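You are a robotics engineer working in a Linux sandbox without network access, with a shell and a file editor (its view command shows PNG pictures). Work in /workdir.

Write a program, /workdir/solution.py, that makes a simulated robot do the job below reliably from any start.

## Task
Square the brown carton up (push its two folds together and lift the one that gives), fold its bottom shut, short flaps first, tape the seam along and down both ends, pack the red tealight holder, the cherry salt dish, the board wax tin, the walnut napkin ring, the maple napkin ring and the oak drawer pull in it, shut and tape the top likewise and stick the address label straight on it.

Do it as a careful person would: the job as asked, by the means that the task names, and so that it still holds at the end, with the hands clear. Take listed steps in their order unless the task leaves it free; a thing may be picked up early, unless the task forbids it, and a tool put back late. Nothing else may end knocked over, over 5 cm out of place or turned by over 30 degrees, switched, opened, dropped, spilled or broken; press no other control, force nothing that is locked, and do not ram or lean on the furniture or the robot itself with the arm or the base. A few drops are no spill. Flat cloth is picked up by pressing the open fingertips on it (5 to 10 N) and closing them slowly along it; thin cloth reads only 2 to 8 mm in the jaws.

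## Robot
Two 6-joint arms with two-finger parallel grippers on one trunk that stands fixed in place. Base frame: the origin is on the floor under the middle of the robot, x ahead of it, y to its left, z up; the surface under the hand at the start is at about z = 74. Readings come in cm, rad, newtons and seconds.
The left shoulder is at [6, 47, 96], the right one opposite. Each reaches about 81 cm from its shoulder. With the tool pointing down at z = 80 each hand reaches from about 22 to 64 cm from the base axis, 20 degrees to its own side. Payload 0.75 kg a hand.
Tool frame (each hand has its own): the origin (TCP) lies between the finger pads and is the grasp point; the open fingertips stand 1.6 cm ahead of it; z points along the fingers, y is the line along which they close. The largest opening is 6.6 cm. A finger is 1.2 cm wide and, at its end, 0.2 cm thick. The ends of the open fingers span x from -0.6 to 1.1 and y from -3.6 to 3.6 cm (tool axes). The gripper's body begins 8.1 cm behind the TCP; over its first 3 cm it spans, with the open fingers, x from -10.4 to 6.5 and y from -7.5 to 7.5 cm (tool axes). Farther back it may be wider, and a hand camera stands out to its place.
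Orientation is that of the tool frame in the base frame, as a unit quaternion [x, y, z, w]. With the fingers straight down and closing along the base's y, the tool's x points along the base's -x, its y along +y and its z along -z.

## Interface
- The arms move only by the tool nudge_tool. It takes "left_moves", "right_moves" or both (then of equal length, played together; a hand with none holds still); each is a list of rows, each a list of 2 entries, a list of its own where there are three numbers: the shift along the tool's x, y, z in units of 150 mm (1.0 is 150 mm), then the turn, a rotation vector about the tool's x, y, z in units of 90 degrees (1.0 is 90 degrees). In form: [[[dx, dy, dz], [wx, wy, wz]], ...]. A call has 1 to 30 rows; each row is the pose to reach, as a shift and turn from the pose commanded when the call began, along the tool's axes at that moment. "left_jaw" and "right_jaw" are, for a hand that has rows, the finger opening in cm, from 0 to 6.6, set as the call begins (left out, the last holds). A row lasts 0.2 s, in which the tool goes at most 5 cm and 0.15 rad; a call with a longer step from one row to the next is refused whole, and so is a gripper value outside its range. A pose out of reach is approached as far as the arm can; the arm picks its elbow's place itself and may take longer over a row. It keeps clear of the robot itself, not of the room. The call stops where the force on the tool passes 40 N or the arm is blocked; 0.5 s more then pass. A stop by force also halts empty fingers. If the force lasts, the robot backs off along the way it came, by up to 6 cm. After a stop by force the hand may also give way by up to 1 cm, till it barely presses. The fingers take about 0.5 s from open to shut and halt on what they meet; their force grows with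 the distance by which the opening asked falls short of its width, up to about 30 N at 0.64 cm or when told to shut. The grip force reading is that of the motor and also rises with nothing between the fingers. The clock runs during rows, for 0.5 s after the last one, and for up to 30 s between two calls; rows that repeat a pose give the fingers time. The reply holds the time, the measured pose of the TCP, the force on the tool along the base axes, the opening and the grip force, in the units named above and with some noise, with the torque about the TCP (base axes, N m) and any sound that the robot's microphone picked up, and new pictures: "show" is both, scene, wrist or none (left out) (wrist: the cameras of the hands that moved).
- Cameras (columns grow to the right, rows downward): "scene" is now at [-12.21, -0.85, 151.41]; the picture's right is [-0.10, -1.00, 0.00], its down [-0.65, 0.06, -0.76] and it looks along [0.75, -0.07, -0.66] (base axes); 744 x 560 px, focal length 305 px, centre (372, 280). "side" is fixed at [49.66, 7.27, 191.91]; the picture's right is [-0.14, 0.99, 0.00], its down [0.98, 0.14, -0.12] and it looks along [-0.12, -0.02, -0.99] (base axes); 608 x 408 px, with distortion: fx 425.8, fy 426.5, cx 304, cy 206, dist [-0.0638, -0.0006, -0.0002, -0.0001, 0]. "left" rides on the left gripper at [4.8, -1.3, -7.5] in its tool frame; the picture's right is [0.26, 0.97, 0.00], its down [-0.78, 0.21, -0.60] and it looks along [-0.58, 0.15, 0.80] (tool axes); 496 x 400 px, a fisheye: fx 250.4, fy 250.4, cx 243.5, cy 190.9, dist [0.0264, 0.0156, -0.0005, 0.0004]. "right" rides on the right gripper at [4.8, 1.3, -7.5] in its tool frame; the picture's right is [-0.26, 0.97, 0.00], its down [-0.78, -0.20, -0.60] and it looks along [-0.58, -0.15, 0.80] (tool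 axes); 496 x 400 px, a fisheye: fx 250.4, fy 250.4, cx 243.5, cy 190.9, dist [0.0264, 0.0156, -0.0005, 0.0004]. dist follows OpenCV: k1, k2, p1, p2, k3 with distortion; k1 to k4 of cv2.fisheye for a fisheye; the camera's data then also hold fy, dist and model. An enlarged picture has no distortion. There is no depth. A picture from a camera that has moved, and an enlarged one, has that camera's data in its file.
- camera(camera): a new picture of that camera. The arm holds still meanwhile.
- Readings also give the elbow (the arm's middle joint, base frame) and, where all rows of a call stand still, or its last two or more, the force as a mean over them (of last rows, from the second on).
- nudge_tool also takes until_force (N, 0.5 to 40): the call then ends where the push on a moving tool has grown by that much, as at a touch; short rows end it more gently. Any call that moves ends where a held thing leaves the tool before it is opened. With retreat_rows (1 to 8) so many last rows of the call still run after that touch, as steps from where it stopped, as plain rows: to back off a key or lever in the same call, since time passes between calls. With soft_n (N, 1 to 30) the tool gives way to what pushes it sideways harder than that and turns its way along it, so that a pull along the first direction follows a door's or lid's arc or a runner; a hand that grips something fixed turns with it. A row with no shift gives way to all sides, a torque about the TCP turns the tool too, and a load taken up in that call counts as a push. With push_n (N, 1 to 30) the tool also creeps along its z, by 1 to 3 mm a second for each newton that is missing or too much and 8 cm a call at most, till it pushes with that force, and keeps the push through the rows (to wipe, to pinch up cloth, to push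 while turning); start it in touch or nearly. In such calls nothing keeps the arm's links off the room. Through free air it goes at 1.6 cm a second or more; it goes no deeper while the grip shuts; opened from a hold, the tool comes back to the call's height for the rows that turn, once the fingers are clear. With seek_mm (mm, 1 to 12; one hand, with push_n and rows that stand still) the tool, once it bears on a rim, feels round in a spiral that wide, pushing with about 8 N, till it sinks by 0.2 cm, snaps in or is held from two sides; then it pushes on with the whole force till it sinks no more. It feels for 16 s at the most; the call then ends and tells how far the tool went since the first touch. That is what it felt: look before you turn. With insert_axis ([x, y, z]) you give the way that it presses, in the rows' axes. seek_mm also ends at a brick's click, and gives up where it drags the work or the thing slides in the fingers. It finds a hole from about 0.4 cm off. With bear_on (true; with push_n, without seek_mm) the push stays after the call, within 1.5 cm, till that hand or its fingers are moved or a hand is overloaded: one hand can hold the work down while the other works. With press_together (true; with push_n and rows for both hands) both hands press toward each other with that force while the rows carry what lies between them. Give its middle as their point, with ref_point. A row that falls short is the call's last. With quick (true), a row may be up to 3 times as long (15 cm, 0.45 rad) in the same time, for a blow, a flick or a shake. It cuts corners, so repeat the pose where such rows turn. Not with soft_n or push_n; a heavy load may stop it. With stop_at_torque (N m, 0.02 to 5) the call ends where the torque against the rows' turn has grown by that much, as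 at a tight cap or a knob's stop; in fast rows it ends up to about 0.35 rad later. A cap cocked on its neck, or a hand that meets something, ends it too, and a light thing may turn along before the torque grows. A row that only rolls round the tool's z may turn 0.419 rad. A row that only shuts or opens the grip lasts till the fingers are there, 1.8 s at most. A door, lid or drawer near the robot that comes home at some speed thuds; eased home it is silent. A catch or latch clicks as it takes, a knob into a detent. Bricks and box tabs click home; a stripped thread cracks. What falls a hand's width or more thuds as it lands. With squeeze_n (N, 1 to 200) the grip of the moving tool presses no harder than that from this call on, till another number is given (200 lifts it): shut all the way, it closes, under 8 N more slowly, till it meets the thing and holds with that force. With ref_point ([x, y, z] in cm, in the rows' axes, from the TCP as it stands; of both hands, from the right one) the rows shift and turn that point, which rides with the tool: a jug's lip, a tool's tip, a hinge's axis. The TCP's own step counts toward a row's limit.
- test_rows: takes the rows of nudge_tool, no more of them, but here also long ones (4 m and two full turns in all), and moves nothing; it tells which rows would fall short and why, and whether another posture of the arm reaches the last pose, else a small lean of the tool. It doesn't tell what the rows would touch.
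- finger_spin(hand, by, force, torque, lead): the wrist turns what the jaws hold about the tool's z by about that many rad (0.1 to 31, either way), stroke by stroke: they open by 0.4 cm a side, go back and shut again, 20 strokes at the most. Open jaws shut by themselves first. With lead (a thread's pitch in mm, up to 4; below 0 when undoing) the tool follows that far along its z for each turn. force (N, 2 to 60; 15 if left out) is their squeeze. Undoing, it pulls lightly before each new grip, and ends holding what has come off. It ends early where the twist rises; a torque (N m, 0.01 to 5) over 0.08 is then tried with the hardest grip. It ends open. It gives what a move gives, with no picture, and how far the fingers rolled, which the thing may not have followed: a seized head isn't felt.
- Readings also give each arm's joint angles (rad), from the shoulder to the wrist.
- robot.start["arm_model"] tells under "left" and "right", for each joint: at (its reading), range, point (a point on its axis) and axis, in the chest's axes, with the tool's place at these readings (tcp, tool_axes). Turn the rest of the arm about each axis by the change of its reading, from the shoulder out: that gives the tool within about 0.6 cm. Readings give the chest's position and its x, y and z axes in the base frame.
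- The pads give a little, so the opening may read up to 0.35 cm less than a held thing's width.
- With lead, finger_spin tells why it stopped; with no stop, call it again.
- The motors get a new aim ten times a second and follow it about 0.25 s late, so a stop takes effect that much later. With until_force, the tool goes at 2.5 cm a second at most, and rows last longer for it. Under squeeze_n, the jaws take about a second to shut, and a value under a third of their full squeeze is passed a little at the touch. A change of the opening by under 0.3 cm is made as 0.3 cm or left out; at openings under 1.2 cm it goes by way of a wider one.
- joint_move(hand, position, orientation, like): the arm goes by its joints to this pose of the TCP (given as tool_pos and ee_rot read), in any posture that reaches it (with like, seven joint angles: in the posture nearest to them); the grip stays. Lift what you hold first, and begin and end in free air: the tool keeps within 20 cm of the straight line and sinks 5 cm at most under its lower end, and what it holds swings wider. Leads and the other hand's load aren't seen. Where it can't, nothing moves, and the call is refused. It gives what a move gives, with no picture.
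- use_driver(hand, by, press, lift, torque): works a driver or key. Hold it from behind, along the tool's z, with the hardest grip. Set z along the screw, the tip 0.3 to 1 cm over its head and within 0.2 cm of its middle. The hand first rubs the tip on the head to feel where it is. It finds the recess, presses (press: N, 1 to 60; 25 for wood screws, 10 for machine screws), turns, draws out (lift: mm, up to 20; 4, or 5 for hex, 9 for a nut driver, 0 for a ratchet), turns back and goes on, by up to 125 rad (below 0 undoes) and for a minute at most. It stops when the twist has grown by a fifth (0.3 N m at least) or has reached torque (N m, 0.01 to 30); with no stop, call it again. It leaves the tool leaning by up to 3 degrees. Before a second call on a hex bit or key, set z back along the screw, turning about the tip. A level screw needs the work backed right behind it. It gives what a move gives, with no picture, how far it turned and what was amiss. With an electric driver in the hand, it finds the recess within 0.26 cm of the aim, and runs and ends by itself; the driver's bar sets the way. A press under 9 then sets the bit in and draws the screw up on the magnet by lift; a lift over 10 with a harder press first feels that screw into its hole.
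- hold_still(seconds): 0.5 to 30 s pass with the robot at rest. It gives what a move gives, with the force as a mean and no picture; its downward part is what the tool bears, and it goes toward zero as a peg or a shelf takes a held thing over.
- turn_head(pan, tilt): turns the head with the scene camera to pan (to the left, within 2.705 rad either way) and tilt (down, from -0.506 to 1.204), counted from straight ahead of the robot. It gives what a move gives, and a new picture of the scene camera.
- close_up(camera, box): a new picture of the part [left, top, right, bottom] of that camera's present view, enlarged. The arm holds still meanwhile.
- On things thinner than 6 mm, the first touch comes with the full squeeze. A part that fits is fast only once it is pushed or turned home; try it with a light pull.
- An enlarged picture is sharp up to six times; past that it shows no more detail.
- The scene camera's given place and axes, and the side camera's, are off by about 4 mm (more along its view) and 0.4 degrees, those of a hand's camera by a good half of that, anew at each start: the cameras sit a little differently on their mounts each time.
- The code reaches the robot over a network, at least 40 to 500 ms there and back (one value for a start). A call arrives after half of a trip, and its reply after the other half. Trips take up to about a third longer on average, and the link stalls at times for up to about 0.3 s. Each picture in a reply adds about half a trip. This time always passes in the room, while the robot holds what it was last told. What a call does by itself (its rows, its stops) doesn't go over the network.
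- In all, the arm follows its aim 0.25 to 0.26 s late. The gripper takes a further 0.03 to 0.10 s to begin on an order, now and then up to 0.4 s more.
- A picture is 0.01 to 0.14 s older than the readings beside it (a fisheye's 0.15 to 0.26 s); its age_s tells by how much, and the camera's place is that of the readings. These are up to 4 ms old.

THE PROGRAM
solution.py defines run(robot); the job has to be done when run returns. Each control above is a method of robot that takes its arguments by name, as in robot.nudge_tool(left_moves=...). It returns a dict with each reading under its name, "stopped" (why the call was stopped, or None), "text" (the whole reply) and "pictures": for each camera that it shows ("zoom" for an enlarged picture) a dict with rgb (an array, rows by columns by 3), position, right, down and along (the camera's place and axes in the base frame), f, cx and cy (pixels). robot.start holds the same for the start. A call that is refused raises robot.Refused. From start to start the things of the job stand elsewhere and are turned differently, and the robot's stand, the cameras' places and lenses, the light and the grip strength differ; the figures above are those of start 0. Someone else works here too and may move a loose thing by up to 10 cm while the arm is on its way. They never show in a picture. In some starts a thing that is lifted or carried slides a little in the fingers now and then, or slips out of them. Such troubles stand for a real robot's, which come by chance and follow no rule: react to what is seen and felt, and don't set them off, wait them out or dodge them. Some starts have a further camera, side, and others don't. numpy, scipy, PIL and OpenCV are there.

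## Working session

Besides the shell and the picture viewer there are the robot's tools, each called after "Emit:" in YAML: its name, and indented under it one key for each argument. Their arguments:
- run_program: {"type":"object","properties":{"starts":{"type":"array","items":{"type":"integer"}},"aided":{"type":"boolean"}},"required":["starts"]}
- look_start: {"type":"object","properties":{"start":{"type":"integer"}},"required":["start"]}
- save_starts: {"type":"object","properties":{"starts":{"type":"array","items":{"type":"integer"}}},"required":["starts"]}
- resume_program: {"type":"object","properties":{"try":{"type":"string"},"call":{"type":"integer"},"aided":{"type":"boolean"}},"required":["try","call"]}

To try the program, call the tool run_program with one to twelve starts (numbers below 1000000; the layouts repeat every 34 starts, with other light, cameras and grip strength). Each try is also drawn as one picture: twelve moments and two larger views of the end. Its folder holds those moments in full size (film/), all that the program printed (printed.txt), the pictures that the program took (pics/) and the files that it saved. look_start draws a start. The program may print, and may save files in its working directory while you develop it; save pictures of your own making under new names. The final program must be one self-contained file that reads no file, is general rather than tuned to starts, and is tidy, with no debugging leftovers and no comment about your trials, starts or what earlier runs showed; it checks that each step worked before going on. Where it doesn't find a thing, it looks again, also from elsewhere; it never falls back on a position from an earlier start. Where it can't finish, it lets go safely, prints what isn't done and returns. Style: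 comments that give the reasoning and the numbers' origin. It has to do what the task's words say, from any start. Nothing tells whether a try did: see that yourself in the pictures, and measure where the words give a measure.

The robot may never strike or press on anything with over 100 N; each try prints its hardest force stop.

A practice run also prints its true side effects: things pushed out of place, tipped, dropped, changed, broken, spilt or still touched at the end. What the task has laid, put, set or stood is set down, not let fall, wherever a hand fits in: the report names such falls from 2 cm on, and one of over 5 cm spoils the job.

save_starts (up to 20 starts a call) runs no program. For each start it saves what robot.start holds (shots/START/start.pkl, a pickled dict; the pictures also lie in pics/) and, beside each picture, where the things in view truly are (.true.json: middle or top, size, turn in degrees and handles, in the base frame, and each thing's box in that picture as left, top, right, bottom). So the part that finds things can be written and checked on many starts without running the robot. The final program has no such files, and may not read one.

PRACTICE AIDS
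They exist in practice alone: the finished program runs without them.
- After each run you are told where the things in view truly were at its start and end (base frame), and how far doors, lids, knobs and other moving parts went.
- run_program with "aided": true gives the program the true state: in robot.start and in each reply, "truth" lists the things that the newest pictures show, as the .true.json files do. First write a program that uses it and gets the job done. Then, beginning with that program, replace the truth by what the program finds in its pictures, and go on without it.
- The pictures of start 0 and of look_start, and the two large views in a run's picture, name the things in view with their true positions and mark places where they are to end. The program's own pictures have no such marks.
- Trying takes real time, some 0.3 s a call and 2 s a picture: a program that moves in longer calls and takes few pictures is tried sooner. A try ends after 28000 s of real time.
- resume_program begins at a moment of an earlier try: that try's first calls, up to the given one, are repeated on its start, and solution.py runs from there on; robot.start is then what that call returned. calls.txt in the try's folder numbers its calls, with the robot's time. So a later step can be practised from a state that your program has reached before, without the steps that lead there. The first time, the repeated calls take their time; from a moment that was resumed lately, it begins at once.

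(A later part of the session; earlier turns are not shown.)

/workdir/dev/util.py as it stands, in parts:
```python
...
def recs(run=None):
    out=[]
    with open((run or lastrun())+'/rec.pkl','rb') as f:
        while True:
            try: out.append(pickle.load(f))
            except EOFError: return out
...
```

```bash
cd /workdir/dev; cat lib2.py e13.py; cat e4.py; cat mock.py
```

```text
def upbox(b):
    b.shot(None)
    c=b.seen['brown carton']; a=rad(c['yaw']); e=V(np.cos(a),np.sin(a),0)
    w=V(*b.seen['brown carton back wall']['centre']); m=(V(*c['centre'])+w)/2
    if e[0]<0: e=-e
    return V(m[0],m[1],m[2]+5.2),e,np.cross(Z,e)
def lean(x,tx,y,ty):
    """tool down, leaning (wrist) by tx toward x and ty toward y; tool x along x"""
    return frame_zx(-(Z+np.tan(rad(tx))*x+np.tan(rad(ty))*y),x)
T_B='lB rB bB fB bw'
def short_flaps(b,c,e,n,T=T_B):
    # inward, height, lean right, lean left
    path=[(-2.5,6.3,-10,15),(1.5,6.3,-3,15),(4.5,5.2,8,16),(6.2,3,13,18),(5.8,0,14,18),(4.5,-2,8,10),(2.5,-3.2,2,2),(1.2,-3.6,0,0)]
    def S(sg,i,h,lr,ll):
        R=lean(sg*-n,15,sg*e,lr if sg>0 else ll)
        return tip(c+sg*(e*(11-i)+2.5*n)+Z*(h-0.4),R)
    def both(P,**kw): b.move(left=[S(-1,*p) for p in P],right=[S(1,*p) for p in P],**kw)
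    L0,R0=S(-1,*path[0]),S(1,*path[0])
    b.jmove('left',L0[0]+8*Z+8*n,L0[1]); b.jmove('right',V(38,-27,108),R0[1])
    b.move(left=(L0[0]+5*Z,L0[1]),right=(R0[0]-10*n+1*Z,R0[1]),left_jaw=0,right_jaw=0)
    both(path[:1]); b.st('pre',tr=T)
    for p in path[1:]:
        both([p],step=1); b.st(f'{p}',tr=T)
    b.take(b.rb.hold_still(seconds=4)); b.st('held',tr=T)
    both([(3,-1,3,5),(3,5,3,10),(3,9,-8,15)],step=1.5); b.st('free',tr=T)
    b.move(left=(b.cmd['left'][0]+5*Z+3*n,None),right=(b.cmd['right'][0]+3*Z-8*n,None))
    b.move(left=(V(26,22,110),None),right=(V(36,-27,108),None))
def long_flaps(b,c,e,n,T=T_B):
    RR=lean(n,-30,e,0); RL=lean(-n,-30,e,-10)
    path=[(-2.8,6.6),(2,6.6),(5,5.2),(6.5,2.5),(6.3,-0.3)]
    def S(sg,R,i,h): return tip(c+sg*n*(8.2-i)+Z*h,R)
    def both(P,**kw): return b.move(left=[S(1,RL,*p) for p in P],right=[S(-1,RR,*p) for p in P],**kw)
    b.jmove('left',V(34,22,106),RL); b.jmove('right',V(34,-22,108),RR)
    both(path[:1],left_jaw=0,right_jaw=0); b.st('pre',tr=T)
    for p in path[1:]:
        r=both([p],step=1); b.st(f'{p}',tr=T)
        if r['stopped']: raise SystemExit
    b.take(b.rb.hold_still(seconds=5))
    both([(5,4),(3,8)],step=1.5); b.st('back',tr=T)
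    b.move(left=(b.cmd['left'][0]+5*Z,None),right=(V(34,-22,108),None)); b.st('free',tr=T)
def hold(b,c,e,n,at=-7,T=T_B):
    RH=frame(-Z+0.35*e,n)
    b.jmove('left',tip(c+at*e+14*Z,RH)[0],RH)
    b.move(left=tip(c+at*e+8*Z,RH),left_jaw=6.6); b.st('above','l',tr=T)
    b.move(left=tip(c+at*e+0.0*Z,RH),step=1); b.st('hold','l',tr=T)
def run(robot):
    b=Bot(robot)
    p,R=b.pose('left')
    b.move(left=[(p-3*R[:,2]+6*Z,R),(p-3*R[:,2]+7*Z+V(-6,14,0),R)],right=(V(36,-27,108),None))
    c,e,n=upbox(b); bx=boxat(b.sc,c,20); log(c,e)
    short_flaps(b,c,e,n); b.shot('s1','scene',bx)
    c,e,n=upbox(b); b.st('short done',tr=T_B)
    long_flaps(b,c,e,n); b.shot('s2','scene',bx)
    c,e,n=upbox(b)
    hold(b,c,e,n); b.shot('s3','scene',bx)
def look(b,h,P,d,dist,name,half,x=None):
    # hand camera at dist from P along -d
    d=unit(d)
    al=V(-0.58,0.15*SIDE[h],0.80)
    best=None
    for a in np.arange(0,360,10):
        R=frame(d,rot(d,rad(a))@unit(np.cross(d,V(0.3,0.2,1.1))))@frame(al,Y).T
        p=P-d*dist-R@CAM_AT[h]
        for q in ik(h,p,R):
            pts=np.array([p+R@V(*c) for c in [(0,3.5,1.6),(0,-3.5,1.6),(-11.5,0,-8.3),(-11.5,0,-12.5),(0,7.6,-8),(0,-7.6,-8),(6.3,0,-8),(0,0,-20)]])
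            if pts[:,2].min()<83: continue
            c=np.abs(q-b.q(h)).sum()
            if best is None or c<best[0]: best=(c,p,R,q)
    if best is None: log('no look',name); return
    b.jmove(h,best[1],best[2],best[3])
    pic=b.shot(None,h); 
    b.shot(name,h,boxat(pic,P,half))
def gun(b): 
    g=b.seen['red tape gun']; return f"gun {g['centre']} yaw {g['yaw']} tilt {g['tilt']} h {g.get('handles')}"
def run(robot):
    b=Bot(robot)
    H=V(33.6,-28.7,76.9)+2.6*X
    be=rad(37); Rg=frame(V(np.sin(be),0,-np.cos(be)),Y)
    Gm=np.column_stack([X,-Y,-Z])   # a,d,w
    P=H-0.7*Z+0.5*X
    b.move(right=[(P+14*Z,Rg)],right_jaw=5); b.shot(None); b.st(gun(b),'r')
    b.move(right=[(P-0.4*Z,Rg)],step=2,until_force=10); b.st(gun(b),'r')
    b.jaw('right',0,n=6); b.st(gun(b),'r')
    p0,R0=b.pose('right')
    rol=V(43+14.0,-27-5.1,76.9)
    T=R0.T@(rol-p0); Gt=R0.T@Gm
    def gp(c,p):
        p=rad(p); a=V(np.cos(p),0,-np.sin(p)); d=V(-np.sin(p),0,-np.cos(p)); R=np.column_stack([a,d,np.cross(a,d)])@Gt.T
        return (c-R@T,R)
    b.rel('right',15*Z,step=1.5,hold=3); b.st(gun(b),'r'); log(b.r['right_moment'])

    b.jmove('right',*gp(V(47,-3,90),70),like=V(0.5,0.08,1.99,1.25,0.58,0.89)); b.st(gun(b),'r')
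    b.move(right=gp(V(47,-3,76),70),step=2); b.st(gun(b),'r')
    RL=frame_zx(V(0,-0.5,-0.86),Y)
    b.move(left=tip(V(38,18,78),RL),left_jaw=0)
    b.rel('left',-5*Z,until_force=8); b.rel('left',-0.3*Z); b.st('hold','l')
    sc=b.shot(None); box=boxat(sc,V(40,-3,78),16)
    b.rel('right',-8*Z,until_force=9); b.st('touch '+gun(b),'r')
    c=b.pose('right')[0]+b.pose('right')[1]@T; log('roller',c)
    b.move(right=gp(c-0.6*Z,70)); b.st('press '+gun(b),'r')
    pic=b.shot('g1','left'); lb=boxat(pic,V(40,-3,77),13)
    b.move(right=gp(c-0.8*Z-11*X,70),step=1); b.st('pull '+gun(b),'r')
    b.shot('g3','left',lb); b.shot('g4','scene',box)
    b.move(right=gp(c+3*Z-14*X,70),step=1); b.st('lift '+gun(b),'r')
    b.shot('g5','left',lb)
    b.move(right=gp(c+3*Z-14*X,110),step=1,turn=0.07); b.st('110 '+gun(b),'r')
    b.shot('g6','left',lb)
    b.move(right=gp(c+3*Z-14*X,135),step=1,turn=0.07); b.st('135 '+gun(b),'r')
    b.shot('g7','left',lb)
    b.move(right=gp(c+3*Z-17*X,135),step=1,turn=0.07); b.st('140 '+gun(b),'r')
    b.shot('g8','left',lb); b.shot('g9','scene',box)
    log([k for k in b.seen if 'carton' not in k])
"""dry run: python3 mock.py RUN TAG  -> runs solution.py kinematically from that record"""
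import sys,os,glob,pickle,runpy,copy
sys.path.insert(0,'/workdir/dev')
import util; from base import *
run=glob.glob(f'/workdir/runs/{int(sys.argv[1]):03d}_*')[0]; st=run.split('start')[1]
S=pickle.load(open(f'/workdir/shots/{int(st)%34}/start.pkl','rb'))
rs=util.recs(run); seen={}
for r in rs:
    seen.update(r['truth'])
    if r['n']>=int(sys.argv[2]): break
class M:
    Refused=RuntimeError
    def __init__(s):
        s.r=dict(r['r']); s.r['truth']=list(seen.values()); s.r['text']=''; s.r['stopped']=None; s.r['pictures']=dict(S['pictures']); s.r['pictures']['zoom']=S['pictures']['scene']; s.start=dict(s.r); s.n=0
    def put(s,h,p,R,like=None):
        qs=ik(h,p,R); q0=q6(like if like is not None else s.r[h+'_joint angles'])
        if qs: s.r[h+'_joint angles']=q7(min(qs,key=lambda a:np.abs(a-q0).sum()))
        s.r[h+'_tool_pos']=list(p); s.r[h+'_ee_rot']=list(Rot.from_matrix(R).as_quat())
    def nudge_tool(s,**k):
        for h in SIDE:
            if h+'_moves' in k:
                p=np.array(s.r[h+'_tool_pos']); R=Rot.from_quat(s.r[h+'_ee_rot']).as_matrix()
                rows=k[h+'_moves']
                if 'until_force' in k: rows=rows[:max(1,len(rows)//2)]
                for d,w in rows: s.put(h,p+R@np.array(d)*15,R@Rot.from_rotvec(np.array(w)*np.pi/2).as_matrix())
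        o=dict(s.r)
        if 'until_force' in k: o['stopped']='changed by as much as was asked'
        return o
    def joint_move(s,hand,position,orientation,like=None):
        s.put(hand,np.array(position),Rot.from_quat(orientation).as_matrix(),like); return dict(s.r)
    def __getattr__(s,n): return lambda **k: dict(s.r)
os.makedirs('/tmp/mock',exist_ok=True); os.chdir('/tmp/mock')
for f in glob.glob('*'): os.remove(f)
try: runpy.run_path('/workdir/solution.py')['run'](M()); print('mock ok')
except SystemExit: print('mock ABORT', open('log.txt').read()[-500:])
```

```bash
cd /workdir/dev; cat e5.py e7.py; cat util.py layouts.py L; ls ../runs/039_start27 ../runs/039_start27/pics | head -60; cat ../shots/27/pics/000_scene.true.json | head -c 5000
```

```text
def square(b):
    lw=lambda: b.seen['brown carton left wall']['now']
    for hc in (0.2,0.0,0.35,0.1):
        A,B,C,u,v=flat(b)
        def RLf(t): return frame_zx(-Z*np.cos(t)+u*np.sin(t),-u)
        def RRf(t): return frame_zx(-Z*np.cos(t)-u*np.sin(t),u)
        RL=RLf(rad(31)); RR=RRf(rad(38))
        b.move(left=[tip(A-2*u+6*Z,RL),tip(A-2*u+2*Z,RL)],right=[tip(C+2*u+6*Z,RR),tip(C+2*u+2*Z,RR)],left_jaw=0,right_jaw=0); b.st()
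        z0={}
        for h in SIDE:
            b.rel(h,-4*Z,until_force=8); b.st('down',h[0]); z0[h]=b.pose(h)[0][2]
        pl=tip(A-2*u,RL)[0]; pr=tip(C+2*u,RR)[0]; pl[2]=z0['left']+0.05; pr[2]=z0['right']+hc
        b.move(left=(pl,None),right=(pr,None))
        b.move(left=(pl+2.4*u,None),right=(pr-2.4*u,None),step=0.5); b.st('touch',tr='lw')
        cl=b.pose('left')[0]+RL@V(-0.5,0,1.6); cr=b.pose('right')[0]+RR@V(-0.5,0,1.6)
        dl=3.3*u-0.1*Z-1.2*v; dr=-3.9*u+0.7*Z-2.0*v
        b.move(left=tip(cl+dl,RL,x=-0.5),right=tip(cr+dr,RR,x=-0.5),step=0.5); b.st('  sq',tr='lw')
        dr=dr+2.3*Z-0.6*u
        b.move(right=tip(cr+dr+2.0*Z,RR,x=-0.5),step=0.5); b.st('  up',tr='lw')
        if lw()>4: break
        b.move(left=(pl+1*u+0.3*Z,None),right=(pr-1*u+0.5*Z,None),step=1)
    Bh=cr-16*u-0.56*Z
    def arc(th): return Bh+16*(u*np.cos(rad(th))+Z*np.sin(rad(th)))
    for ths in [(10,15,20,30),(40,50,60,68),(75,82,88)]:
        L=[];Rr=[]
        for th in ths:
            s=np.interp(th,[7,20,40,70],[1,0.7,0.55,0.4]); sh=np.interp(th,[30,68],[0,14])*u
            L.append(tip(cl+dl*s+sh+np.interp(th,[20,30,50,75],[0,0.2,0.4,2.5])*Z+u*np.interp(th,[50,68,88],[0,0.7,0.2]),RLf(rad(np.interp(th,[45,80],[31,52]))),x=-0.5))
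            Rr.append(tip(arc(th)+sh+dr*s*V(1,1,0)+Z*dr[2]*s*np.interp(th,[20,70,88],[1,0.3,0.1]),RRf(rad(np.interp(th,[30,70],[38,20]))),x=-0.5))
        b.move(left=L,right=Rr,step=1); b.st(f'  arc {th}',tr='lw')
    Bh=Bh+14*u
    b.shot('a0','scene',b.box)
    off=b.cmd['right'][0]+b.cmd['right'][1]@V(-0.5,0,1.6)-arc(th)
    b.move(right=tip(arc(92)+off*V(1,1,0),RRf(rad(15)),x=-0.5),step=1,hold=8,push_n=15,bear_on=True); b.st('  push',tr='lw')
    b.move(left=[(b.cmd['left'][0]-4*u+1*Z,None),(b.cmd['left'][0]-24*u+14*Z,DOWN)],step=2); b.st('  left away',tr='lw')
    b.shot('a1','scene',b.box)
    if lw()<60: return
    for ths in [(95,100,105,110),(115,120,125,130),(135,140,145)]:
        b.move(right=[tip(arc(th)+off*V(1,1,0)*np.interp(th,[92,130],[1,0]),RRf(rad(15)),x=-0.5) for th in ths],step=0.7,push_n=12,bear_on=True); b.st(f'  arc {ths[-1]}',tr='lw')
        b.shot(f'a{ths[-1]}','scene',b.box)
    for ths in [(140,130,120,110),(100,90)]:
        b.move(right=[tip(arc(th)+1.5*Z,RRf(rad(15)),x=-0.5) for th in ths],step=1); b.st(f'  back {ths[-1]}',tr='lw')
    return u,v
def run(robot):
    b=Bot(robot)
    A,B,C,u,v=flat(b)
    b.box=boxat(robot.start['pictures']['scene'],B+8*Z+6*u,32)
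    square(b)
    b.rel('right',3*u+5*Z,step=0.5); b.st('rel',tr='lw')
    b.take(b.rb.hold_still(seconds=20)); b.st('rel',tr='lw')
    b.shot('s','scene',b.box)
def box(b):
    c=b.seen['brown carton']; a=rad(c['yaw']); u=V(np.cos(a),np.sin(a),0); v=np.cross(Z,u)
    return V(*c['centre']),u,v
def run(robot):
    b=Bot(robot)
    sc=b.shot(None); c,u,v=box(b); bx=boxat(sc,V(36,2,88),30)
    b.move(right=(V(32,-27,105),None),left=(V(30,30,108),None))
    be=rad(30); t=rad(12)
    zt=(v*np.cos(be)+u*np.sin(be)); R0=frame(zt,Z); 
    cands=[]
    for s in (1,-1):
        R=rot(np.cross(Z,v),t)@frame(zt,s*Z); cands.append(R); 
    G=c+16.3*Z-10.3*v
    W=V(37,-3,74); psi=rad(-25); e=V(np.cos(psi),np.sin(psi),0)
    M0=np.column_stack([u,v,Z]); M1=np.column_stack([e,-Z,np.cross(e,-Z)]); T=M1@M0.T
    G1=W+8.15*M1[:,2]+(13.05+10.3)*Z
    if 0: log([q for q in ik('left',G,R)],[q for q in ik('left',G1,T@rot(np.cross(Z,v),-t)@R)],R[:,0])
    R=cands[0]; R1=T@rot(np.cross(Z,v),-t)@R
    b.jaw('left',5,n=1)
    b.jmove('left',V(28,25,108),R); b.move(left=[(G-7*R[:,2]+12*Z,R),(G-7*R[:,2]+2*Z,R)]); b.st('pre','l',tr='bB bw')
    b.move(left=(G-7*R[:,2],R)); b.shot('t0','left')
    b.move(left=(G+0.3*Z,R),step=2); b.st('in','l',tr='bB bw')
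    b.jaw('left',0,n=5); b.st('grip','l',tr='bB bw')
    b.shot('t1','scene',bx)
    b.move(left=(G+16*Z,R),step=1.5); b.st('lift','l',tr='bB bw')
    b.shot('t2','scene',bx)
    b.move(left=[(G1+10*Z,R1),(G1+4*Z,R1)],step=2,turn=0.1); b.st('turned','l',tr='bB bw')
    b.shot('t3','scene',bx)
    b.move(left=(G1-0.2*Z,R1),step=0.7); b.st('down','l',tr='all')
    b.jaw('left',4); b.st('open','l',tr='all')
    b.move(left=(G1-6*R1[:,2],R1))
    b.move(left=(G1-6*R1[:,2]+V(-5,20,2),R1))
    b.shot('t4','scene',bx); b.st('end','l',tr='all')
import sys,glob,json,os
sys.path.insert(0,'/workdir/dev')
from base import *
def load(path):
    path=path.replace('.png','')
    d=json.load(open(path+'.json'))
    for k in ('position','right','down','along','dist'):
        if k in d: d[k]=np.array(d[k],float)
    d['rgb']=np.array(Image.open(path+'.png').convert('RGB')); return d
def montage(files,out='/tmp/m.png',cols=3,w=520):
    ims=[]
    for f in files:
        im=cv2.imread(f) if isinstance(f,str) else np.ascontiguousarray(f[...,::-1])
        h=int(w*0.753); k=min(w/im.shape[1],h/im.shape[0]); im=cv2.resize(im,None,fx=k,fy=k,interpolation=cv2.INTER_AREA if k<1 else cv2.INTER_CUBIC)
        c=np.zeros((h,w,3),np.uint8); c[:im.shape[0],:im.shape[1]]=im[:h,:w]
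        if isinstance(f,str): cv2.putText(c,os.path.basename(f)[:-4],(4,16),0,0.55,(0,255,255),1,cv2.LINE_AA)
        ims.append(c)
    while len(ims)%cols: ims.append(ims[0]*0)
    cv2.imwrite(out,np.vstack([np.hstack(ims[i:i+cols]) for i in range(0,len(ims),cols)]))
def lastrun(): return sorted(glob.glob('/workdir/runs/*'),key=lambda p:int(os.path.basename(p).split('_')[0]))[-1]
if __name__=='__main__':
    a=sys.argv[1:]; cols=int(a[0]); w=int(a[1]); fs=[]
    for p in a[2:]: fs+=sorted(glob.glob(p if p.startswith('/') or p.startswith('runs') else lastrun()+'/'+p))
    montage(fs,cols=cols,w=w); print(len(fs))
def rect(pic,o,a,b,ra,rb,s=36,grid=2,gamma=0.6):
    A,B=np.meshgrid(np.arange(ra[0],ra[1],1/s),np.arange(rb[0],rb[1],1/s))
    uv=project(pic,o+A[...,None]*a+B[...,None]*b).astype(np.float32)
    im=cv2.remap(pic['rgb'],uv[...,0],uv[...,1],cv2.INTER_CUBIC)
    im=np.clip(255*(im/255.)**gamma,0,255).astype(np.uint8)
    if grid:
        for v in range(ra[0],ra[1],grid):
            x=int((v-ra[0])*s); cv2.line(im,(x,0),(x,9999),(0,0,255),1); cv2.putText(im,str(v),(x+2,12),0,0.45,(200,0,0),1)
        for v in range(rb[0],rb[1],grid):
            y=int((v-rb[0])*s); cv2.line(im,(0,y),(9999,y),(0,0,255),1); cv2.putText(im,str(v),(2,y+12),0,0.45,(200,0,0),1)
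    return im

def recs(run=None):
    out=[]
    with open((run or lastrun())+'/rec.pkl','rb') as f:
        while True:
            try: out.append(pickle.load(f))
            except EOFError: return out
def jac(h,q):
    p,R=fk(h,q)[:2]; J=np.zeros((6,6))
    for i in range(6):
        d=np.zeros(6); d[i]=1e-5; p2,R2=fk(h,q+d)[:2]; J[:3,i]=(p2-p)/1e-5; J[3:,i]=rotvec(R2@R.T)/1e-5
    return J
import json,glob,numpy as np
def things(n):
    T={}
    for f in sorted(glob.glob(f'/workdir/shots/{n}/pics/*.true.json')):
        for t in json.load(open(f))['things']: T.setdefault(t['name'],t)
    return T
GOODS=['red tealight holder','cherry salt dish','board wax tin','walnut napkin ring','maple napkin ring','oak drawer pull']
if __name__=='__main__':
  for n in range(34):
    T=things(n); f=lambda k:(f"{T[k]['centre'][0]:.0f},{T[k]['centre'][1]:.0f}@{T[k]['yaw']:.0f}" if k in T else '-')
    g=np.array([T[k]['centre'] for k in GOODS if k in T])
    print(n,'C',f('brown carton'),'gun',f('red tape gun'),'lab',f('address label'),'board',f('order board'),'goods x %.0f-%.0f y %.0f-%.0f'%(g[:,0].min(),g[:,0].max(),g[:,1].min(),g[:,1].max()) if len(g) else '',len(g))
#!/bin/bash
cd /workdir; d=$(ls -d runs/* | sort -t/ -k2 -n | tail -1); echo $d; date; cat $d/log.txt | cut -c1-${1:-260}; tail -n 12 $d/printed.txt | cut -c1-300
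../runs/039_start27:
calls.txt
film
film.png
log.txt
pics
printed.txt
rec.pkl
s1.png
s2.png
s3.png
solution.py

../runs/039_start27/pics:
068_scene.json
068_scene.png
087_zoom.json
087_zoom.png
088_scene.json
088_scene.png
101_zoom.json
101_zoom.png
102_scene.json
102_scene.png
106_zoom.json
106_zoom.png
{"time_s": 0.0, "things": [{"name": "brown carton", "centre": [37.0, 18.4, 74.2], "size": [22.0, 10.1, 0.4], "yaw": -89.0, "tilt": 0, "foot_top_z": [74.0, 74.3]}, {"name": "red tealight holder", "centre": [51.9, 47.2, 76.9], "size": [5.2, 5.2, 3.4], "yaw": -100.0, "tilt": 0, "foot_top_z": [75.2, 78.6], "box": [236, 257, 260, 277]}, {"name": "brown carton inside", "top": [32.6, 18.3, 82.3], "size": [20.8, 14.8], "yaw": -89.0}, {"name": "cherry salt dish", "centre": [33.2, 41.6, 76.7], "size": [5.6, 5.6, 3.0], "yaw": -100.0, "tilt": 0, "foot_top_z": [75.2, 78.2], "box": [235, 303, 257, 323]}, {"name": "board wax tin", "centre": [50.4, 38.6, 76.3], "size": [5.5, 5.5, 2.3], "yaw": -100.0, "tilt": 0, "foot_top_z": [75.2, 77.5], "box": [264, 264, 281, 280]}, {"name": "walnut napkin ring", "centre": [34.8, 50.3, 76.7], "size": [4.7, 4.7, 3.0], "yaw": -100.0, "tilt": 0, "foot_top_z": [75.2, 78.2], "box": [211, 299, 230, 316]}, {"name": "maple napkin ring", "centre": [41.8, 40.1, 76.7], "size": [4.7, 4.7, 3.0], "yaw": -100.0, "tilt": 0, "foot_top_z": [75.2, 78.2], "box": [252, 283, 269, 300]}, {"name": "oak drawer pull", "centre": [43.4, 48.7, 76.9], "size": [4.2, 4.2, 3.5], "yaw": -100.0, "tilt": 0, "foot_top_z": [75.2, 78.7], "box": [227, 279, 242, 293]}, {"name": "address label", "centre": [49.7, -41.0, 81.5], "size": [7.0, 10.0, 0.0], "yaw": -90.0, "tilt": 0, "foot_top_z": [81.4, 81.6]}, {"name": "brown carton back bottom flap", "centre": [28.3, 2.2, 75.1], "handles": [[25.1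, -1.4, 75.1]], "moves": "turns", "axis": [0.02, -1.0, 0.0], "pivot": [32.3, 2.3, 75.1], "now": 0.0, "shut_open": [90.0, 0.0], "box": [337, 325, 414, 352]}, {"name": "brown carton back wall", "centre": [37.4, 2.4, 75.1], "moves": "turns", "axis": [-1.0, -0.02, 0.0], "pivot": [37.7, -8.6, 74.9], "now": 178.0, "shut_open": [90.0, 0.0], "box": [339, 297, 414, 328]}, {"name": "brown carton back top flap", "centre": [46.5, 2.6, 75.1], "handles": [[49.8, 2.7, 75.1]], "moves": "turns", "axis": [-0.02, 1.0, 0.0], "pivot": [42.5, 2.6, 75.1], "now": 0.0, "shut_open": [90.0, 0.0], "box": [344, 278, 411, 299]}, {"name": "brown carton front bottom flap", "centre": [27.9, 18.2, 74.2], "handles": [[24.6, 21.7, 74.2]], "moves": "turns", "axis": [-0.02, 1.0, 0.0], "pivot": [32.0, 18.3, 74.2], "now": 0.0, "shut_open": [90.0, 0.0], "box": [282, 326, 357, 352]}, {"name": "brown carton left bottom flap", "centre": [28.2, 21.2, 74.8], "handles": [[25.1, 18.6, 74.9]], "moves": "turns", "axis": [0.02, -1.0, 0.03], "pivot": [32.3, 21.3, 74.8], "now": 0.0, "shut_open": [90.0, 0.0], "box": [282, 323, 339, 348]}, {"name": "brown carton left wall", "centre": [37.0, 21.4, 74.8], "moves": "turns", "axis": [-1.0, -0.02, 0.0], "pivot": [37.2, 13.4, 74.9], "now": 2.0, "shut_open": [90.0, 0.0], "box": [287, 298, 343, 323]}, {"name": "brown carton front top flap", "centre": [46.2, 18.6, 74.2], "handles": [[49.4, 18.7, 74.2]], "moves": "turns", "axis": [0.02, -1.0, 0.0], "pivot": [42.1, 18.5, 74.2], "now": 0.0, "shut_open": [90.0, 0.0], "box": [300, 278, 346, 298]}]}
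```

View /workdir/start0/pics/000_scene.png

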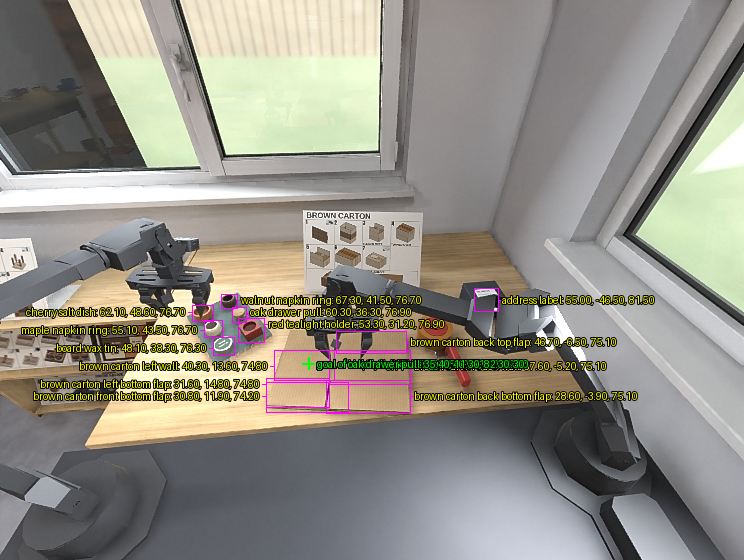

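```bash
cd /workdir; for r in runs/0{03,04,05,06,07,08,09,10,11,12,13,24,25,26}_*; do echo $r: $(ls $r/*.png | xargs -n1 basename | tr '\n' ' '); done; cat runs/039_start27/log.txt | cut -c1-250 | tail -20; tail -5 runs/039_start27/calls.txt
```

```text
runs/003_start0: card.png carton.png film.png gun.png gun_side.png
runs/004_start0: film.png g_hand_shut.png g_scene_shut.png g_side_open.png g_side_shut.png g_top_open.png g_top_shut.png tip.png
runs/005_start0: film.png s0.png s1.png s2_020.png s2_060.png s2_090.png s2_110.png s3.png
runs/006_start0: film.png h0.png h1.png s1.png s2_020.png s2_060.png s2_090.png s2_110.png s3.png
runs/007_start0: film.png h03.png s03.png
runs/008_start1: a_left.png a_right.png b_left.png b_right.png c_left.png c_right.png d_left.png d_right.png e.png film.png
runs/009_start1: film.png h07.png h14.png h21.png s07.png s14.png s21.png
runs/010_start0: film.png h05.png h10.png s05.png s10.png
runs/011_start0: film.png h0l.png h0r.png h1l.png h1r.png h2l.png h2r.png h3l.png h3r.png h4l.png h4r.png h5l.png h5r.png s.png
runs/012_start27: film.png h0l.png h0r.png h1l.png h1r.png h2l.png h2r.png h3l.png h3r.png s.png
runs/013_start27: film.png h0l.png h0r.png h1l.png h1r.png k0r.png s.png
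runs/024_start27: film.png g0.png g1.png g3.png g4.png g5.png g6.png g7.png g8.png g9.png
runs/025_start27: film.png g1.png g3.png g4.png g5.png g6.png g7.png g8.png g9.png
runs/026_start27: a0.png a110.png a130.png a145.png a90.png film.png s.png
[6] pre | l p=24.9,0.1,99.5 e=0.1,0.1,-0.2 F=0,-0,1 w=0.0 | r p=51.2,-6.5,98.3 e=-0.3,-0.2,-1.4 F=-6,-5,-3 w=0.0 | C [34.8, -10.6, 87.1] yaw -22 tilt 90 bB=-1 bw=95 fB=0 lB=0 rB=0
[7] (1.5, 6.3, -3, 15) | l p=27.4,-1.5,98.7 e=-1.1,0.0,-1.0 F=-6,6,-1 w=0.0 | r p=49.1,-5.8,97.5 e=1.1,-0.9,-2.2 F=10,7,2 w=0.0 | C [34.7, -10.9, 87.1] yaw -21 tilt 90 bB=-1 bw=94 fB=0 lB=10 rB=13
[8] (4.5, 5.2, 8, 16) | l p=29.2,-3.0,97.7 e=-2.0,-0.3,-0.9 F=-6,4,1 w=0.0 | r p=47.4,-5.3,97.6 e=1.9,-1.5,-1.0 F=9,3,6 w=0.0 | C [34.9, -11.4, 87.1] yaw -19 tilt 90 bB=-1 bw=90 fB=0 lB=40 rB=21
[9] (6.2, 3, 13, 18) | l p=31.0,-3.6,95.9 e=-1.8,-0.4,-0.5 F=-5,4,3 w=0.0 | r p=45.6,-4.6,95.3 e=1.6,-1.4,-1.1 F=9,2,5 w=0.0 | C [35.0, -11.4, 87.1] yaw -19 tilt 90 bB=-1 bw=91 fB=0 lB=66 rB=64
[10] (5.8, 0, 14, 18) | l p=31.7,-3.5,93.6 e=-0.7,-0.4,0.2 F=0,-2,5 w=0.0 | r p=45.2,-4.1,93.3 e=0.8,-0.7,-0.1 F=6,2,7 w=0.0 | C [35.1, -11.0, 87.1] yaw -19 tilt 90 bB=-1 bw=91 fB=0 lB=89 rB=94
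[11] (4.5, -2, 8, 10) | l p=31.5,-2.5,91.0 e=0.1,0.2,-0.4 F=-1,3,2 w=0.0 | r p=44.9,-3.6,89.8 e=-0.5,0.2,-1.6 F=3,4,2 w=0.0 | C [34.8, -10.4, 87.1] yaw -21 tilt 90 bw=90 fB=0 lB=114 rB=136
[12] (2.5, -3.2, 2, 2) | l p=30.6,-1.3,89.7 e=0.8,0.6,-0.5 F=-0,4,1 w=0.0 | r p=45.6,-3.4,89.2 e=-1.5,1.1,-1.1 F=-1,5,7 w=0.0 | C [34.7, -9.9, 87.1] yaw -21 tilt 90 bw=90 fB=0 lB=132 rB=149
[13] (1.2, -3.6, 0, 0) | l p=30.0,-1.0,89.3 e=1.4,0.5,-0.5 F=5,-3,2 w=0.0 | r p=46.3,-3.4,89.2 e=-2.0,1.6,-0.7 F=-4,3,4 w=0.0 | C [35.2, -9.9, 87.1] yaw -21 tilt 90 bw=92 lB=146 rB=150
[14] held | l p=29.8,-1.0,89.2 e=1.2,0.5,-0.7 F=4,-1,0 w=0.0 | r p=46.4,-3.5,89.2 e=-1.9,1.5,-0.7 F=-4,1,4 w=0.0 | C [35.2, -9.9, 87.2] yaw -21 tilt 90 bw=92 lB=150 rB=150
[15] free | l p=29.9,-1.9,99.8 e=0.0,0.2,-2.6 F=1,-1,-2 w=0.0 | r p=46.4,-4.1,99.9 e=-0.1,0.1,-2.5 F=-0,-0,-3 w=0.0 | C [35.3, -10.3, 87.1] yaw -24 tilt 90 bB=-1 bw=92 fB=0 lB=95 rB=96
[19] short done | l p=26.3,21.7,109.5 e=0.3,-0.3,-0.5 F=2,-2,2 w=0.0 | r p=36.3,-26.8,107.2 e=0.3,0.2,-0.8 F=4,3,1 w=0.0 | C [35.3, -10.3, 87.1] yaw -24 tilt 90 bB=-1 fB=0 lB=95 rB=96
[22] pre | l p=43.2,8.1,99.4 e=-0.2,0.2,-0.9 F=-4,3,-2 w=0.0 | r p=34.0,-14.0,100.0 e=-0.2,-0.2,-0.3 F=1,0,2 w=0.0 | C [35.3, -10.3, 87.1] yaw -24 tilt 90 bB=-1 bw=92 fB=0 lB=95 rB=96
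[23] (2, 6.6) | l p=42.7,5.0,99.3 e=1.1,1.6,-1.0 F=-2,8,1 w=0.0 | r p=36.2,-10.3,99.4 e=0.1,-0.9,-0.9 F=-4,-8,-1 w=0.0 | C [35.8, -10.2, 87.1] yaw -22 tilt 90 bB=10 bw=92 fB=11 lB=94 rB=95
[24] (5, 5.2) | l p=42.2,2.8,98.0 e=1.9,2.1,-0.8 F=-0,9,1 w=0.0 | r p=37.4,-7.8,97.9 e=0.2,-1.2,-1.0 F=-6,-10,2 w=0.0 | C [36.0, -9.9, 87.1] yaw -22 tilt 90 bB=34 bw=92 fB=40 lB=94 rB=94
[25] (6.5, 2.5) | l p=41.4,0.8,96.0 e=1.7,1.5,-0.2 F=0,6,5 w=0.0 | r p=38.1,-6.3,95.5 e=0.2,-1.0,-0.7 F=-5,-8,5 w=0.0 | C [36.0, -9.9, 87.1] yaw -22 tilt 90 bB=59 bw=92 fB=73 lB=94 rB=93
[26] (6.3, -0.3) | l p=41.1,0.4,93.7 e=1.3,0.9,0.3 F=4,1,6 w=0.0 | r p=38.3,-5.6,94.2 e=0.5,-0.1,0.9 F=0,-3,14 w=0.0 | C [36.1, -9.6, 87.1] yaw -22 tilt 90 bB=84 bw=92 fB=90 lB=94 rB=93
[28] back | l p=41.0,2.5,99.1 e=-0.1,-0.0,-2.6 F=-0,0,-2 w=0.0 | r p=36.2,-8.6,99.7 e=-0.2,-0.1,-2.0 F=1,-1,-3 w=0.0 | C [35.6, -10.2, 87.1] yaw -22 tilt 90 bB=50 bw=90 fB=52 lB=88 rB=90
[29] free | l p=41.1,2.5,104.9 e=-0.0,-0.1,-1.8 F=-2,3,-2 w=0.0 | r p=34.3,-21.8,107.3 e=0.3,0.2,-0.7 F=3,2,1 w=0.0 | C [35.6, -10.2, 87.1] yaw -22 tilt 90 bB=50 bw=90 fB=52 lB=88 rB=90
[33] above | l p=31.7,0.2,99.8 e=0.1,-0.0,-2.0 F=3,-8,1 w=6.59 | C [35.6, -10.2, 87.1] yaw -22 tilt 90 bB=50 bw=90 fB=52 lB=88 rB=90
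[34] hold | l p=31.6,-0.0,94.4 e=-0.1,-0.2,0.6 F=-1,-2,12 w=6.51 | C [35.6, -10.1, 87.1] yaw -22 tilt 90 bB=90 bw=90 fB=85 lB=90 rB=90
77 178.3 s camera
78 180.1 s joint_move
79 181.2 s nudge_tool
80 183.6 s nudge_tool
81 183.8 s close_up
```

View /workdir/runs/003_start0/card.png

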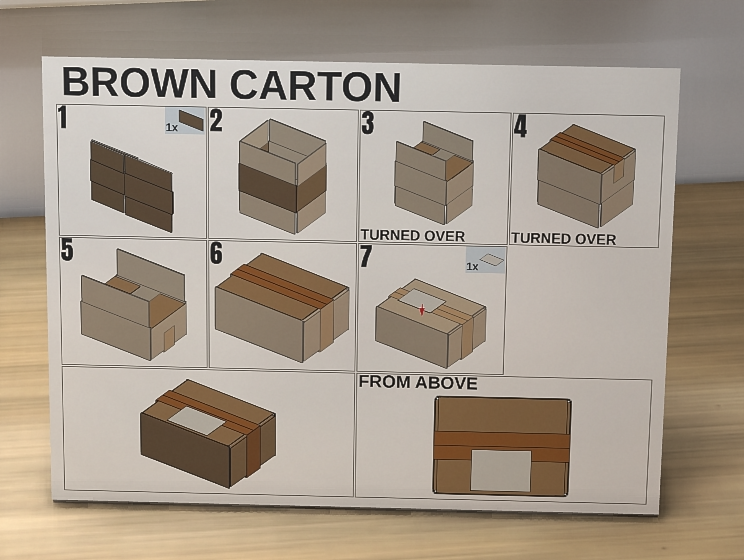

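```bash
cd /workdir; python3 dev/util.py 2 750 runs/003_start0/gun.png runs/003_start0/gun_side.png runs/024_start27/g0.png runs/024_start27/g1.png runs/025_start27/g3.png runs/025_start27/g9.png
```

```text
6
```

View /tmp/m.png

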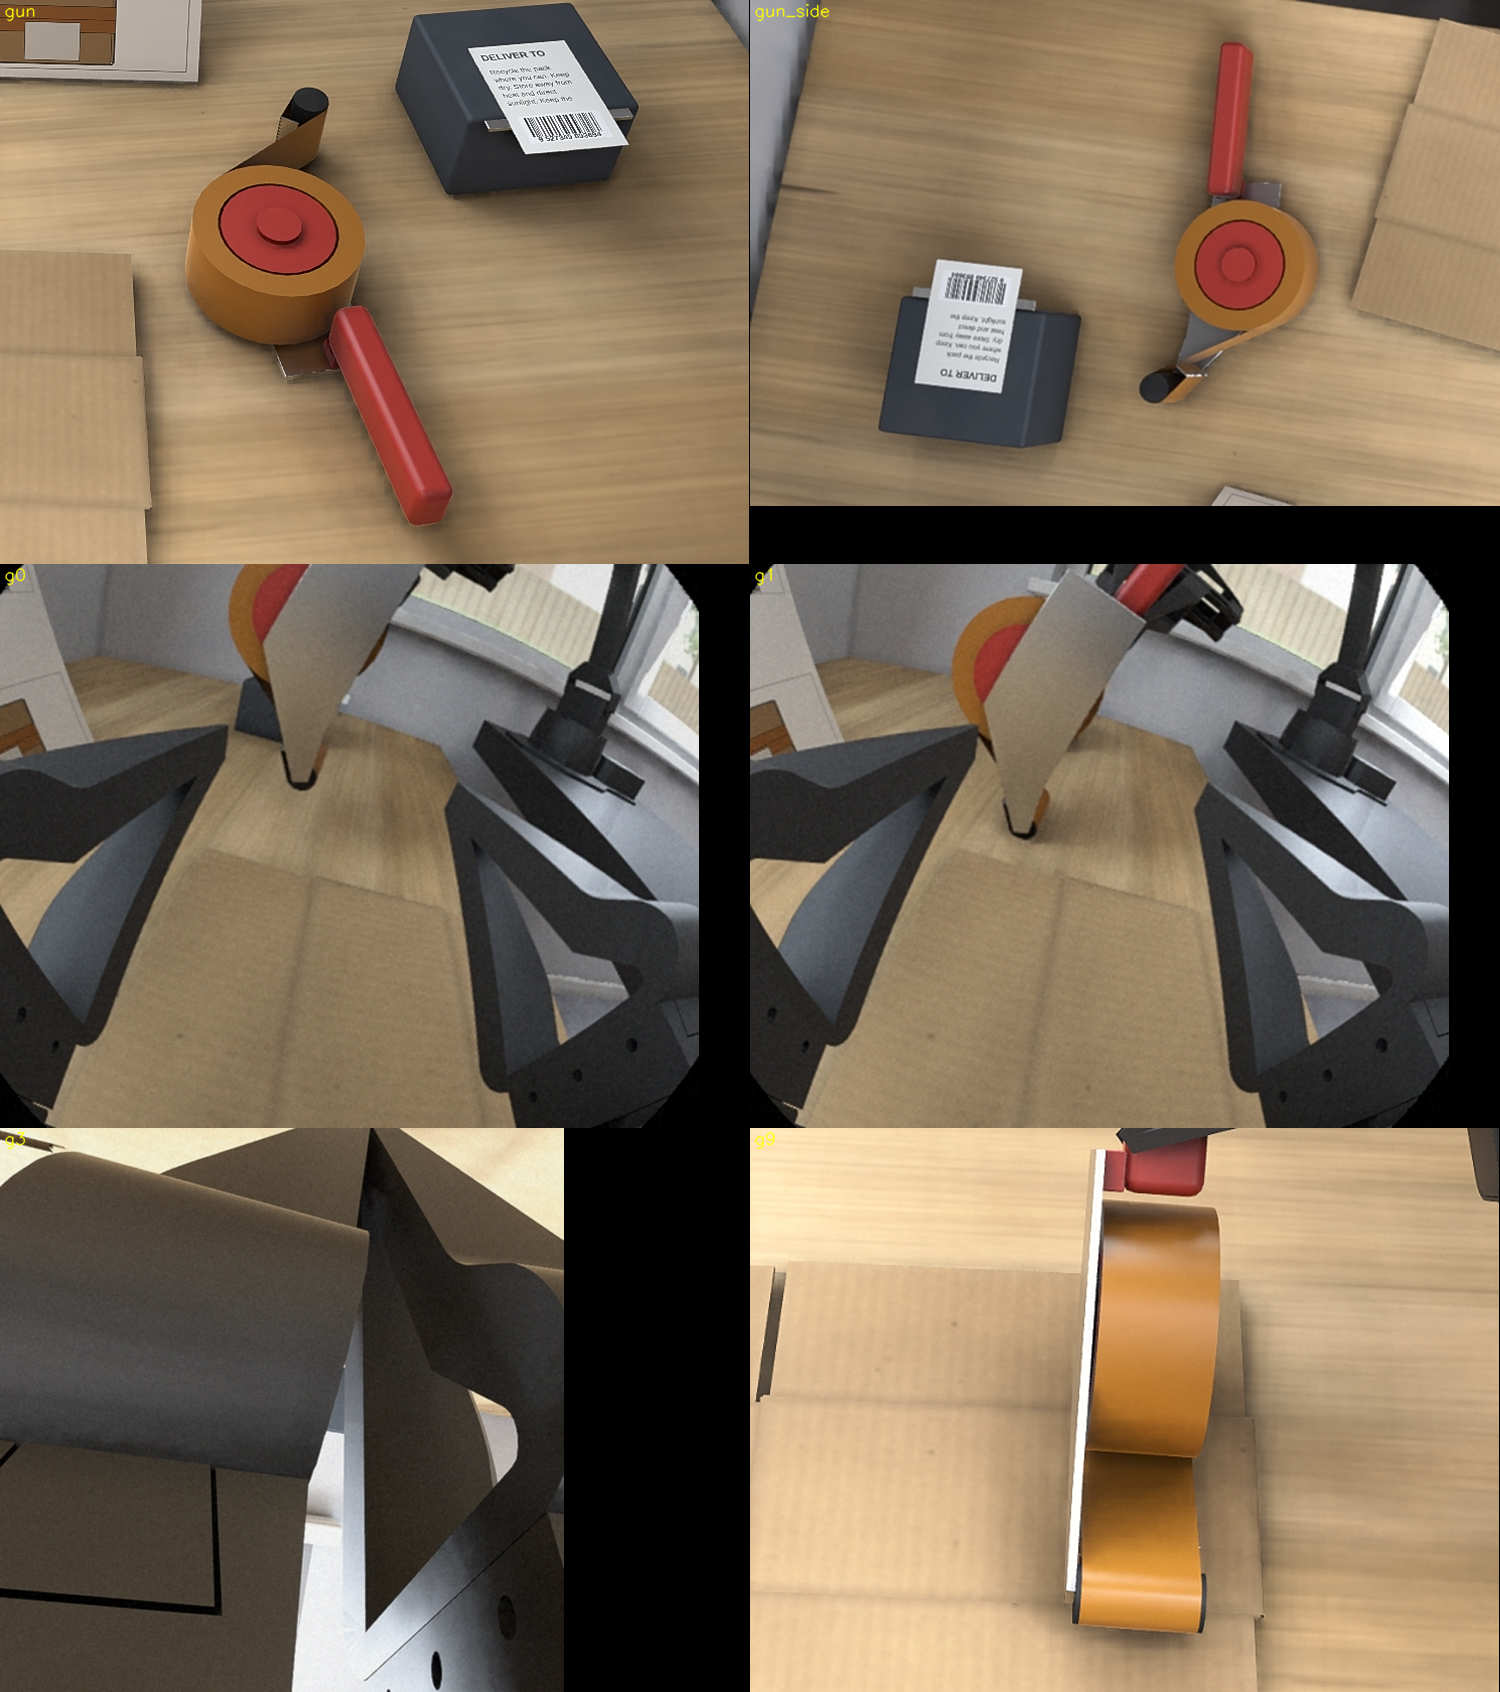

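```bash
cd /workdir; ls shots/27/pics; sed -n 60,90p runs/039_start27/calls.txt; cat runs/025_start27/log.txt | cut -c1-250; python3 - <<'E'
import sys; sys.path.insert(0,'dev')
import util
r=util.recs('runs/025_start27')
print(r[0]['truth']['red tape gun']); print(r[5]['truth']['red tape gun'])
r=util.recs('runs/039_start27')
print(list(r[-1]['truth']))
print(r[-1]['truth'].get('red tape gun'))
E
```

```text
000_left.json
000_left.png
000_left.true.json
000_right.json
000_right.png
000_right.true.json
000_scene.json
000_scene.png
000_scene.true.json
000_side.json
000_side.png
000_side.true.json
60 147.8 s hold_still
61 150.5 s nudge_tool
62 151.8 s nudge_tool
63 153.8 s nudge_tool
64 154.0 s close_up
65 154.5 s camera
66 157.4 s joint_move
67 160.7 s joint_move
68 162.4 s nudge_tool
69 164.1 s nudge_tool
70 165.6 s nudge_tool
71 167.1 s nudge_tool
72 168.4 s nudge_tool
73 174.2 s hold_still
74 176.1 s nudge_tool
75 177.6 s nudge_tool
76 177.8 s close_up
77 178.3 s camera
78 180.1 s joint_move
79 181.2 s nudge_tool
80 183.6 s nudge_tool
81 183.8 s close_up
[2] gun [43.0, -27.0, 76.9] yaw 0.0 tilt 0 h [[33.6, -28.7, 76.9]] | r p=36.6,-28.5,90.1 e=-0.1,0.2,-0.1 F=2,2,-0 w=5.0
[3] gun [43.0, -27.0, 76.9] yaw 0.0 tilt 0 h [[33.6, -28.7, 76.9]] | r p=36.4,-28.5,76.0 e=-0.3,0.2,0.2 F=-2,-1,6 w=5.0
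[4] gun [43.0, -27.8, 76.9] yaw -1.0 tilt 0 h [[33.6, -29.3, 76.9]] | r p=36.4,-28.2,76.0 e=-0.3,0.5,0.2 F=-3,-1,6 w=2.18
[5] gun [41.4, -29.1, 89.2] yaw -2.0 tilt 6 h [[32.1, -30.5, 90.1]] | r p=36.1,-29.0,89.7 e=-0.6,-0.3,-1.1 F=0,1,-7 w=2.18
[0.03, 0.27, 0.09]
[6] gun [46.5, -2.8, 104.7] yaw 5.0 tilt 91 h [[42.2, -3.1, 113.2]] | r p=43.3,-2.3,108.7 e=-0.3,-0.2,-2.0 F=-5,-4,-5 w=2.18
[7] gun [46.7, -2.3, 92.3] yaw 13.0 tilt 93 h [[42.3, -2.9, 100.6]] | r p=43.4,-2.3,95.7 e=-0.2,-0.2,-1.0 F=1,0,-2 w=2.18
  stopped: row 2 (left hand): TOUCH
[10] hold | l p=38.1,19.0,76.5 e=0.0,-0.0,0.3 F=-3,2,6 w=0.0
  stopped: row 1 (right hand): TOUCH
[12] touch gun [46.9, -2.1, 91.5] yaw 14.0 tilt 94 h [[42.3, -2.8, 99.8]] | r p=43.5,-2.2,94.8 e=0.0,0.0,0.0 F=0,1,3 w=2.18
roller [46.55 -3.18 74.07]
[13] press gun [46.8, -2.2, 91.5] yaw 14.0 tilt 94 h [[42.2, -2.9, 99.8]] | r p=43.4,-2.3,94.7 e=0.2,0.1,0.6 F=3,2,5 w=2.18
[15] pull gun [36.3, -2.1, 91.5] yaw 13.0 tilt 94 h [[31.4, -2.8, 99.7]] | r p=32.6,-2.3,94.4 e=0.4,-0.0,0.5 F=3,2,2 w=2.18
[18] lift gun [32.4, -2.4, 93.3] yaw 7.0 tilt 92 h [[28.1, -2.7, 101.7]] | r p=29.1,-2.3,96.7 e=-0.0,-0.0,-1.0 F=3,4,-6 w=2.18
[20] 110 gun [43.1, -3.2, 90.0] yaw 175.0 tilt 92 h [[45.0, -3.6, 99.3]] | r p=43.0,-2.7,94.6 e=-0.3,-0.4,-0.5 F=-4,-4,-3 w=2.17
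[22] 135 gun [47.7, -3.7, 84.1] yaw 179.0 tilt 92 h [[53.1, -3.8, 91.9]] | r p=49.9,-2.8,88.1 e=0.0,-0.5,-0.8 F=-8,-4,-3 w=2.17
[24] 140 gun [45.2, -3.7, 83.9] yaw 178.0 tilt 92 h [[50.8, -4.0, 91.5]] | r p=47.1,-2.9,87.6 e=0.2,-0.6,-1.2 F=9,4,-1 w=2.17
['red tealight holder', 'cherry salt dish', 'board wax tin', 'walnut napkin ring', 'maple napkin ring', 'oak drawer pull', 'address label', 'red tape gun', 'label feeder', 'order board']
{'name': 'red tape gun', 'centre': [43.0, -27.0, 76.9], 'size': [30.7, 12.5, 5.8], 'yaw': 0.0, 'tilt': 0, 'foot_top_z': [74.0, 79.8], 'handles': [[33.6, -28.7, 76.9]]}
{'name': 'red tape gun', 'centre': [46.7, -2.3, 92.3], 'size': [30.7, 12.5, 5.8], 'yaw': 13.0, 'tilt': 93, 'foot_top_z': [75.6, 108.9], 'handles': [[42.3, -2.9, 100.6]]}
['brown carton', 'red tealight holder', 'brown carton inside', 'cherry salt dish', 'board wax tin', 'walnut napkin ring', 'maple napkin ring', 'oak drawer pull', 'address label', 'brown carton back bottom flap', 'brown carton back wall', 'brown carton left bottom flap', 'brown carton right bottom flap', 'brown carton left wall', 'brown carton front bottom flap', 'brown carton right wall', 'brown carton left top flap', 'brown carton right top flap', 'red tape gun']
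{'name': 'red tape gun', 'centre': [43.0, -27.0, 76.9], 'size': [30.7, 12.5, 5.8], 'yaw': 0.0, 'tilt': 0, 'foot_top_z': [74.0, 79.8], 'handles': [[33.6, -28.7, 76.9]]}
```

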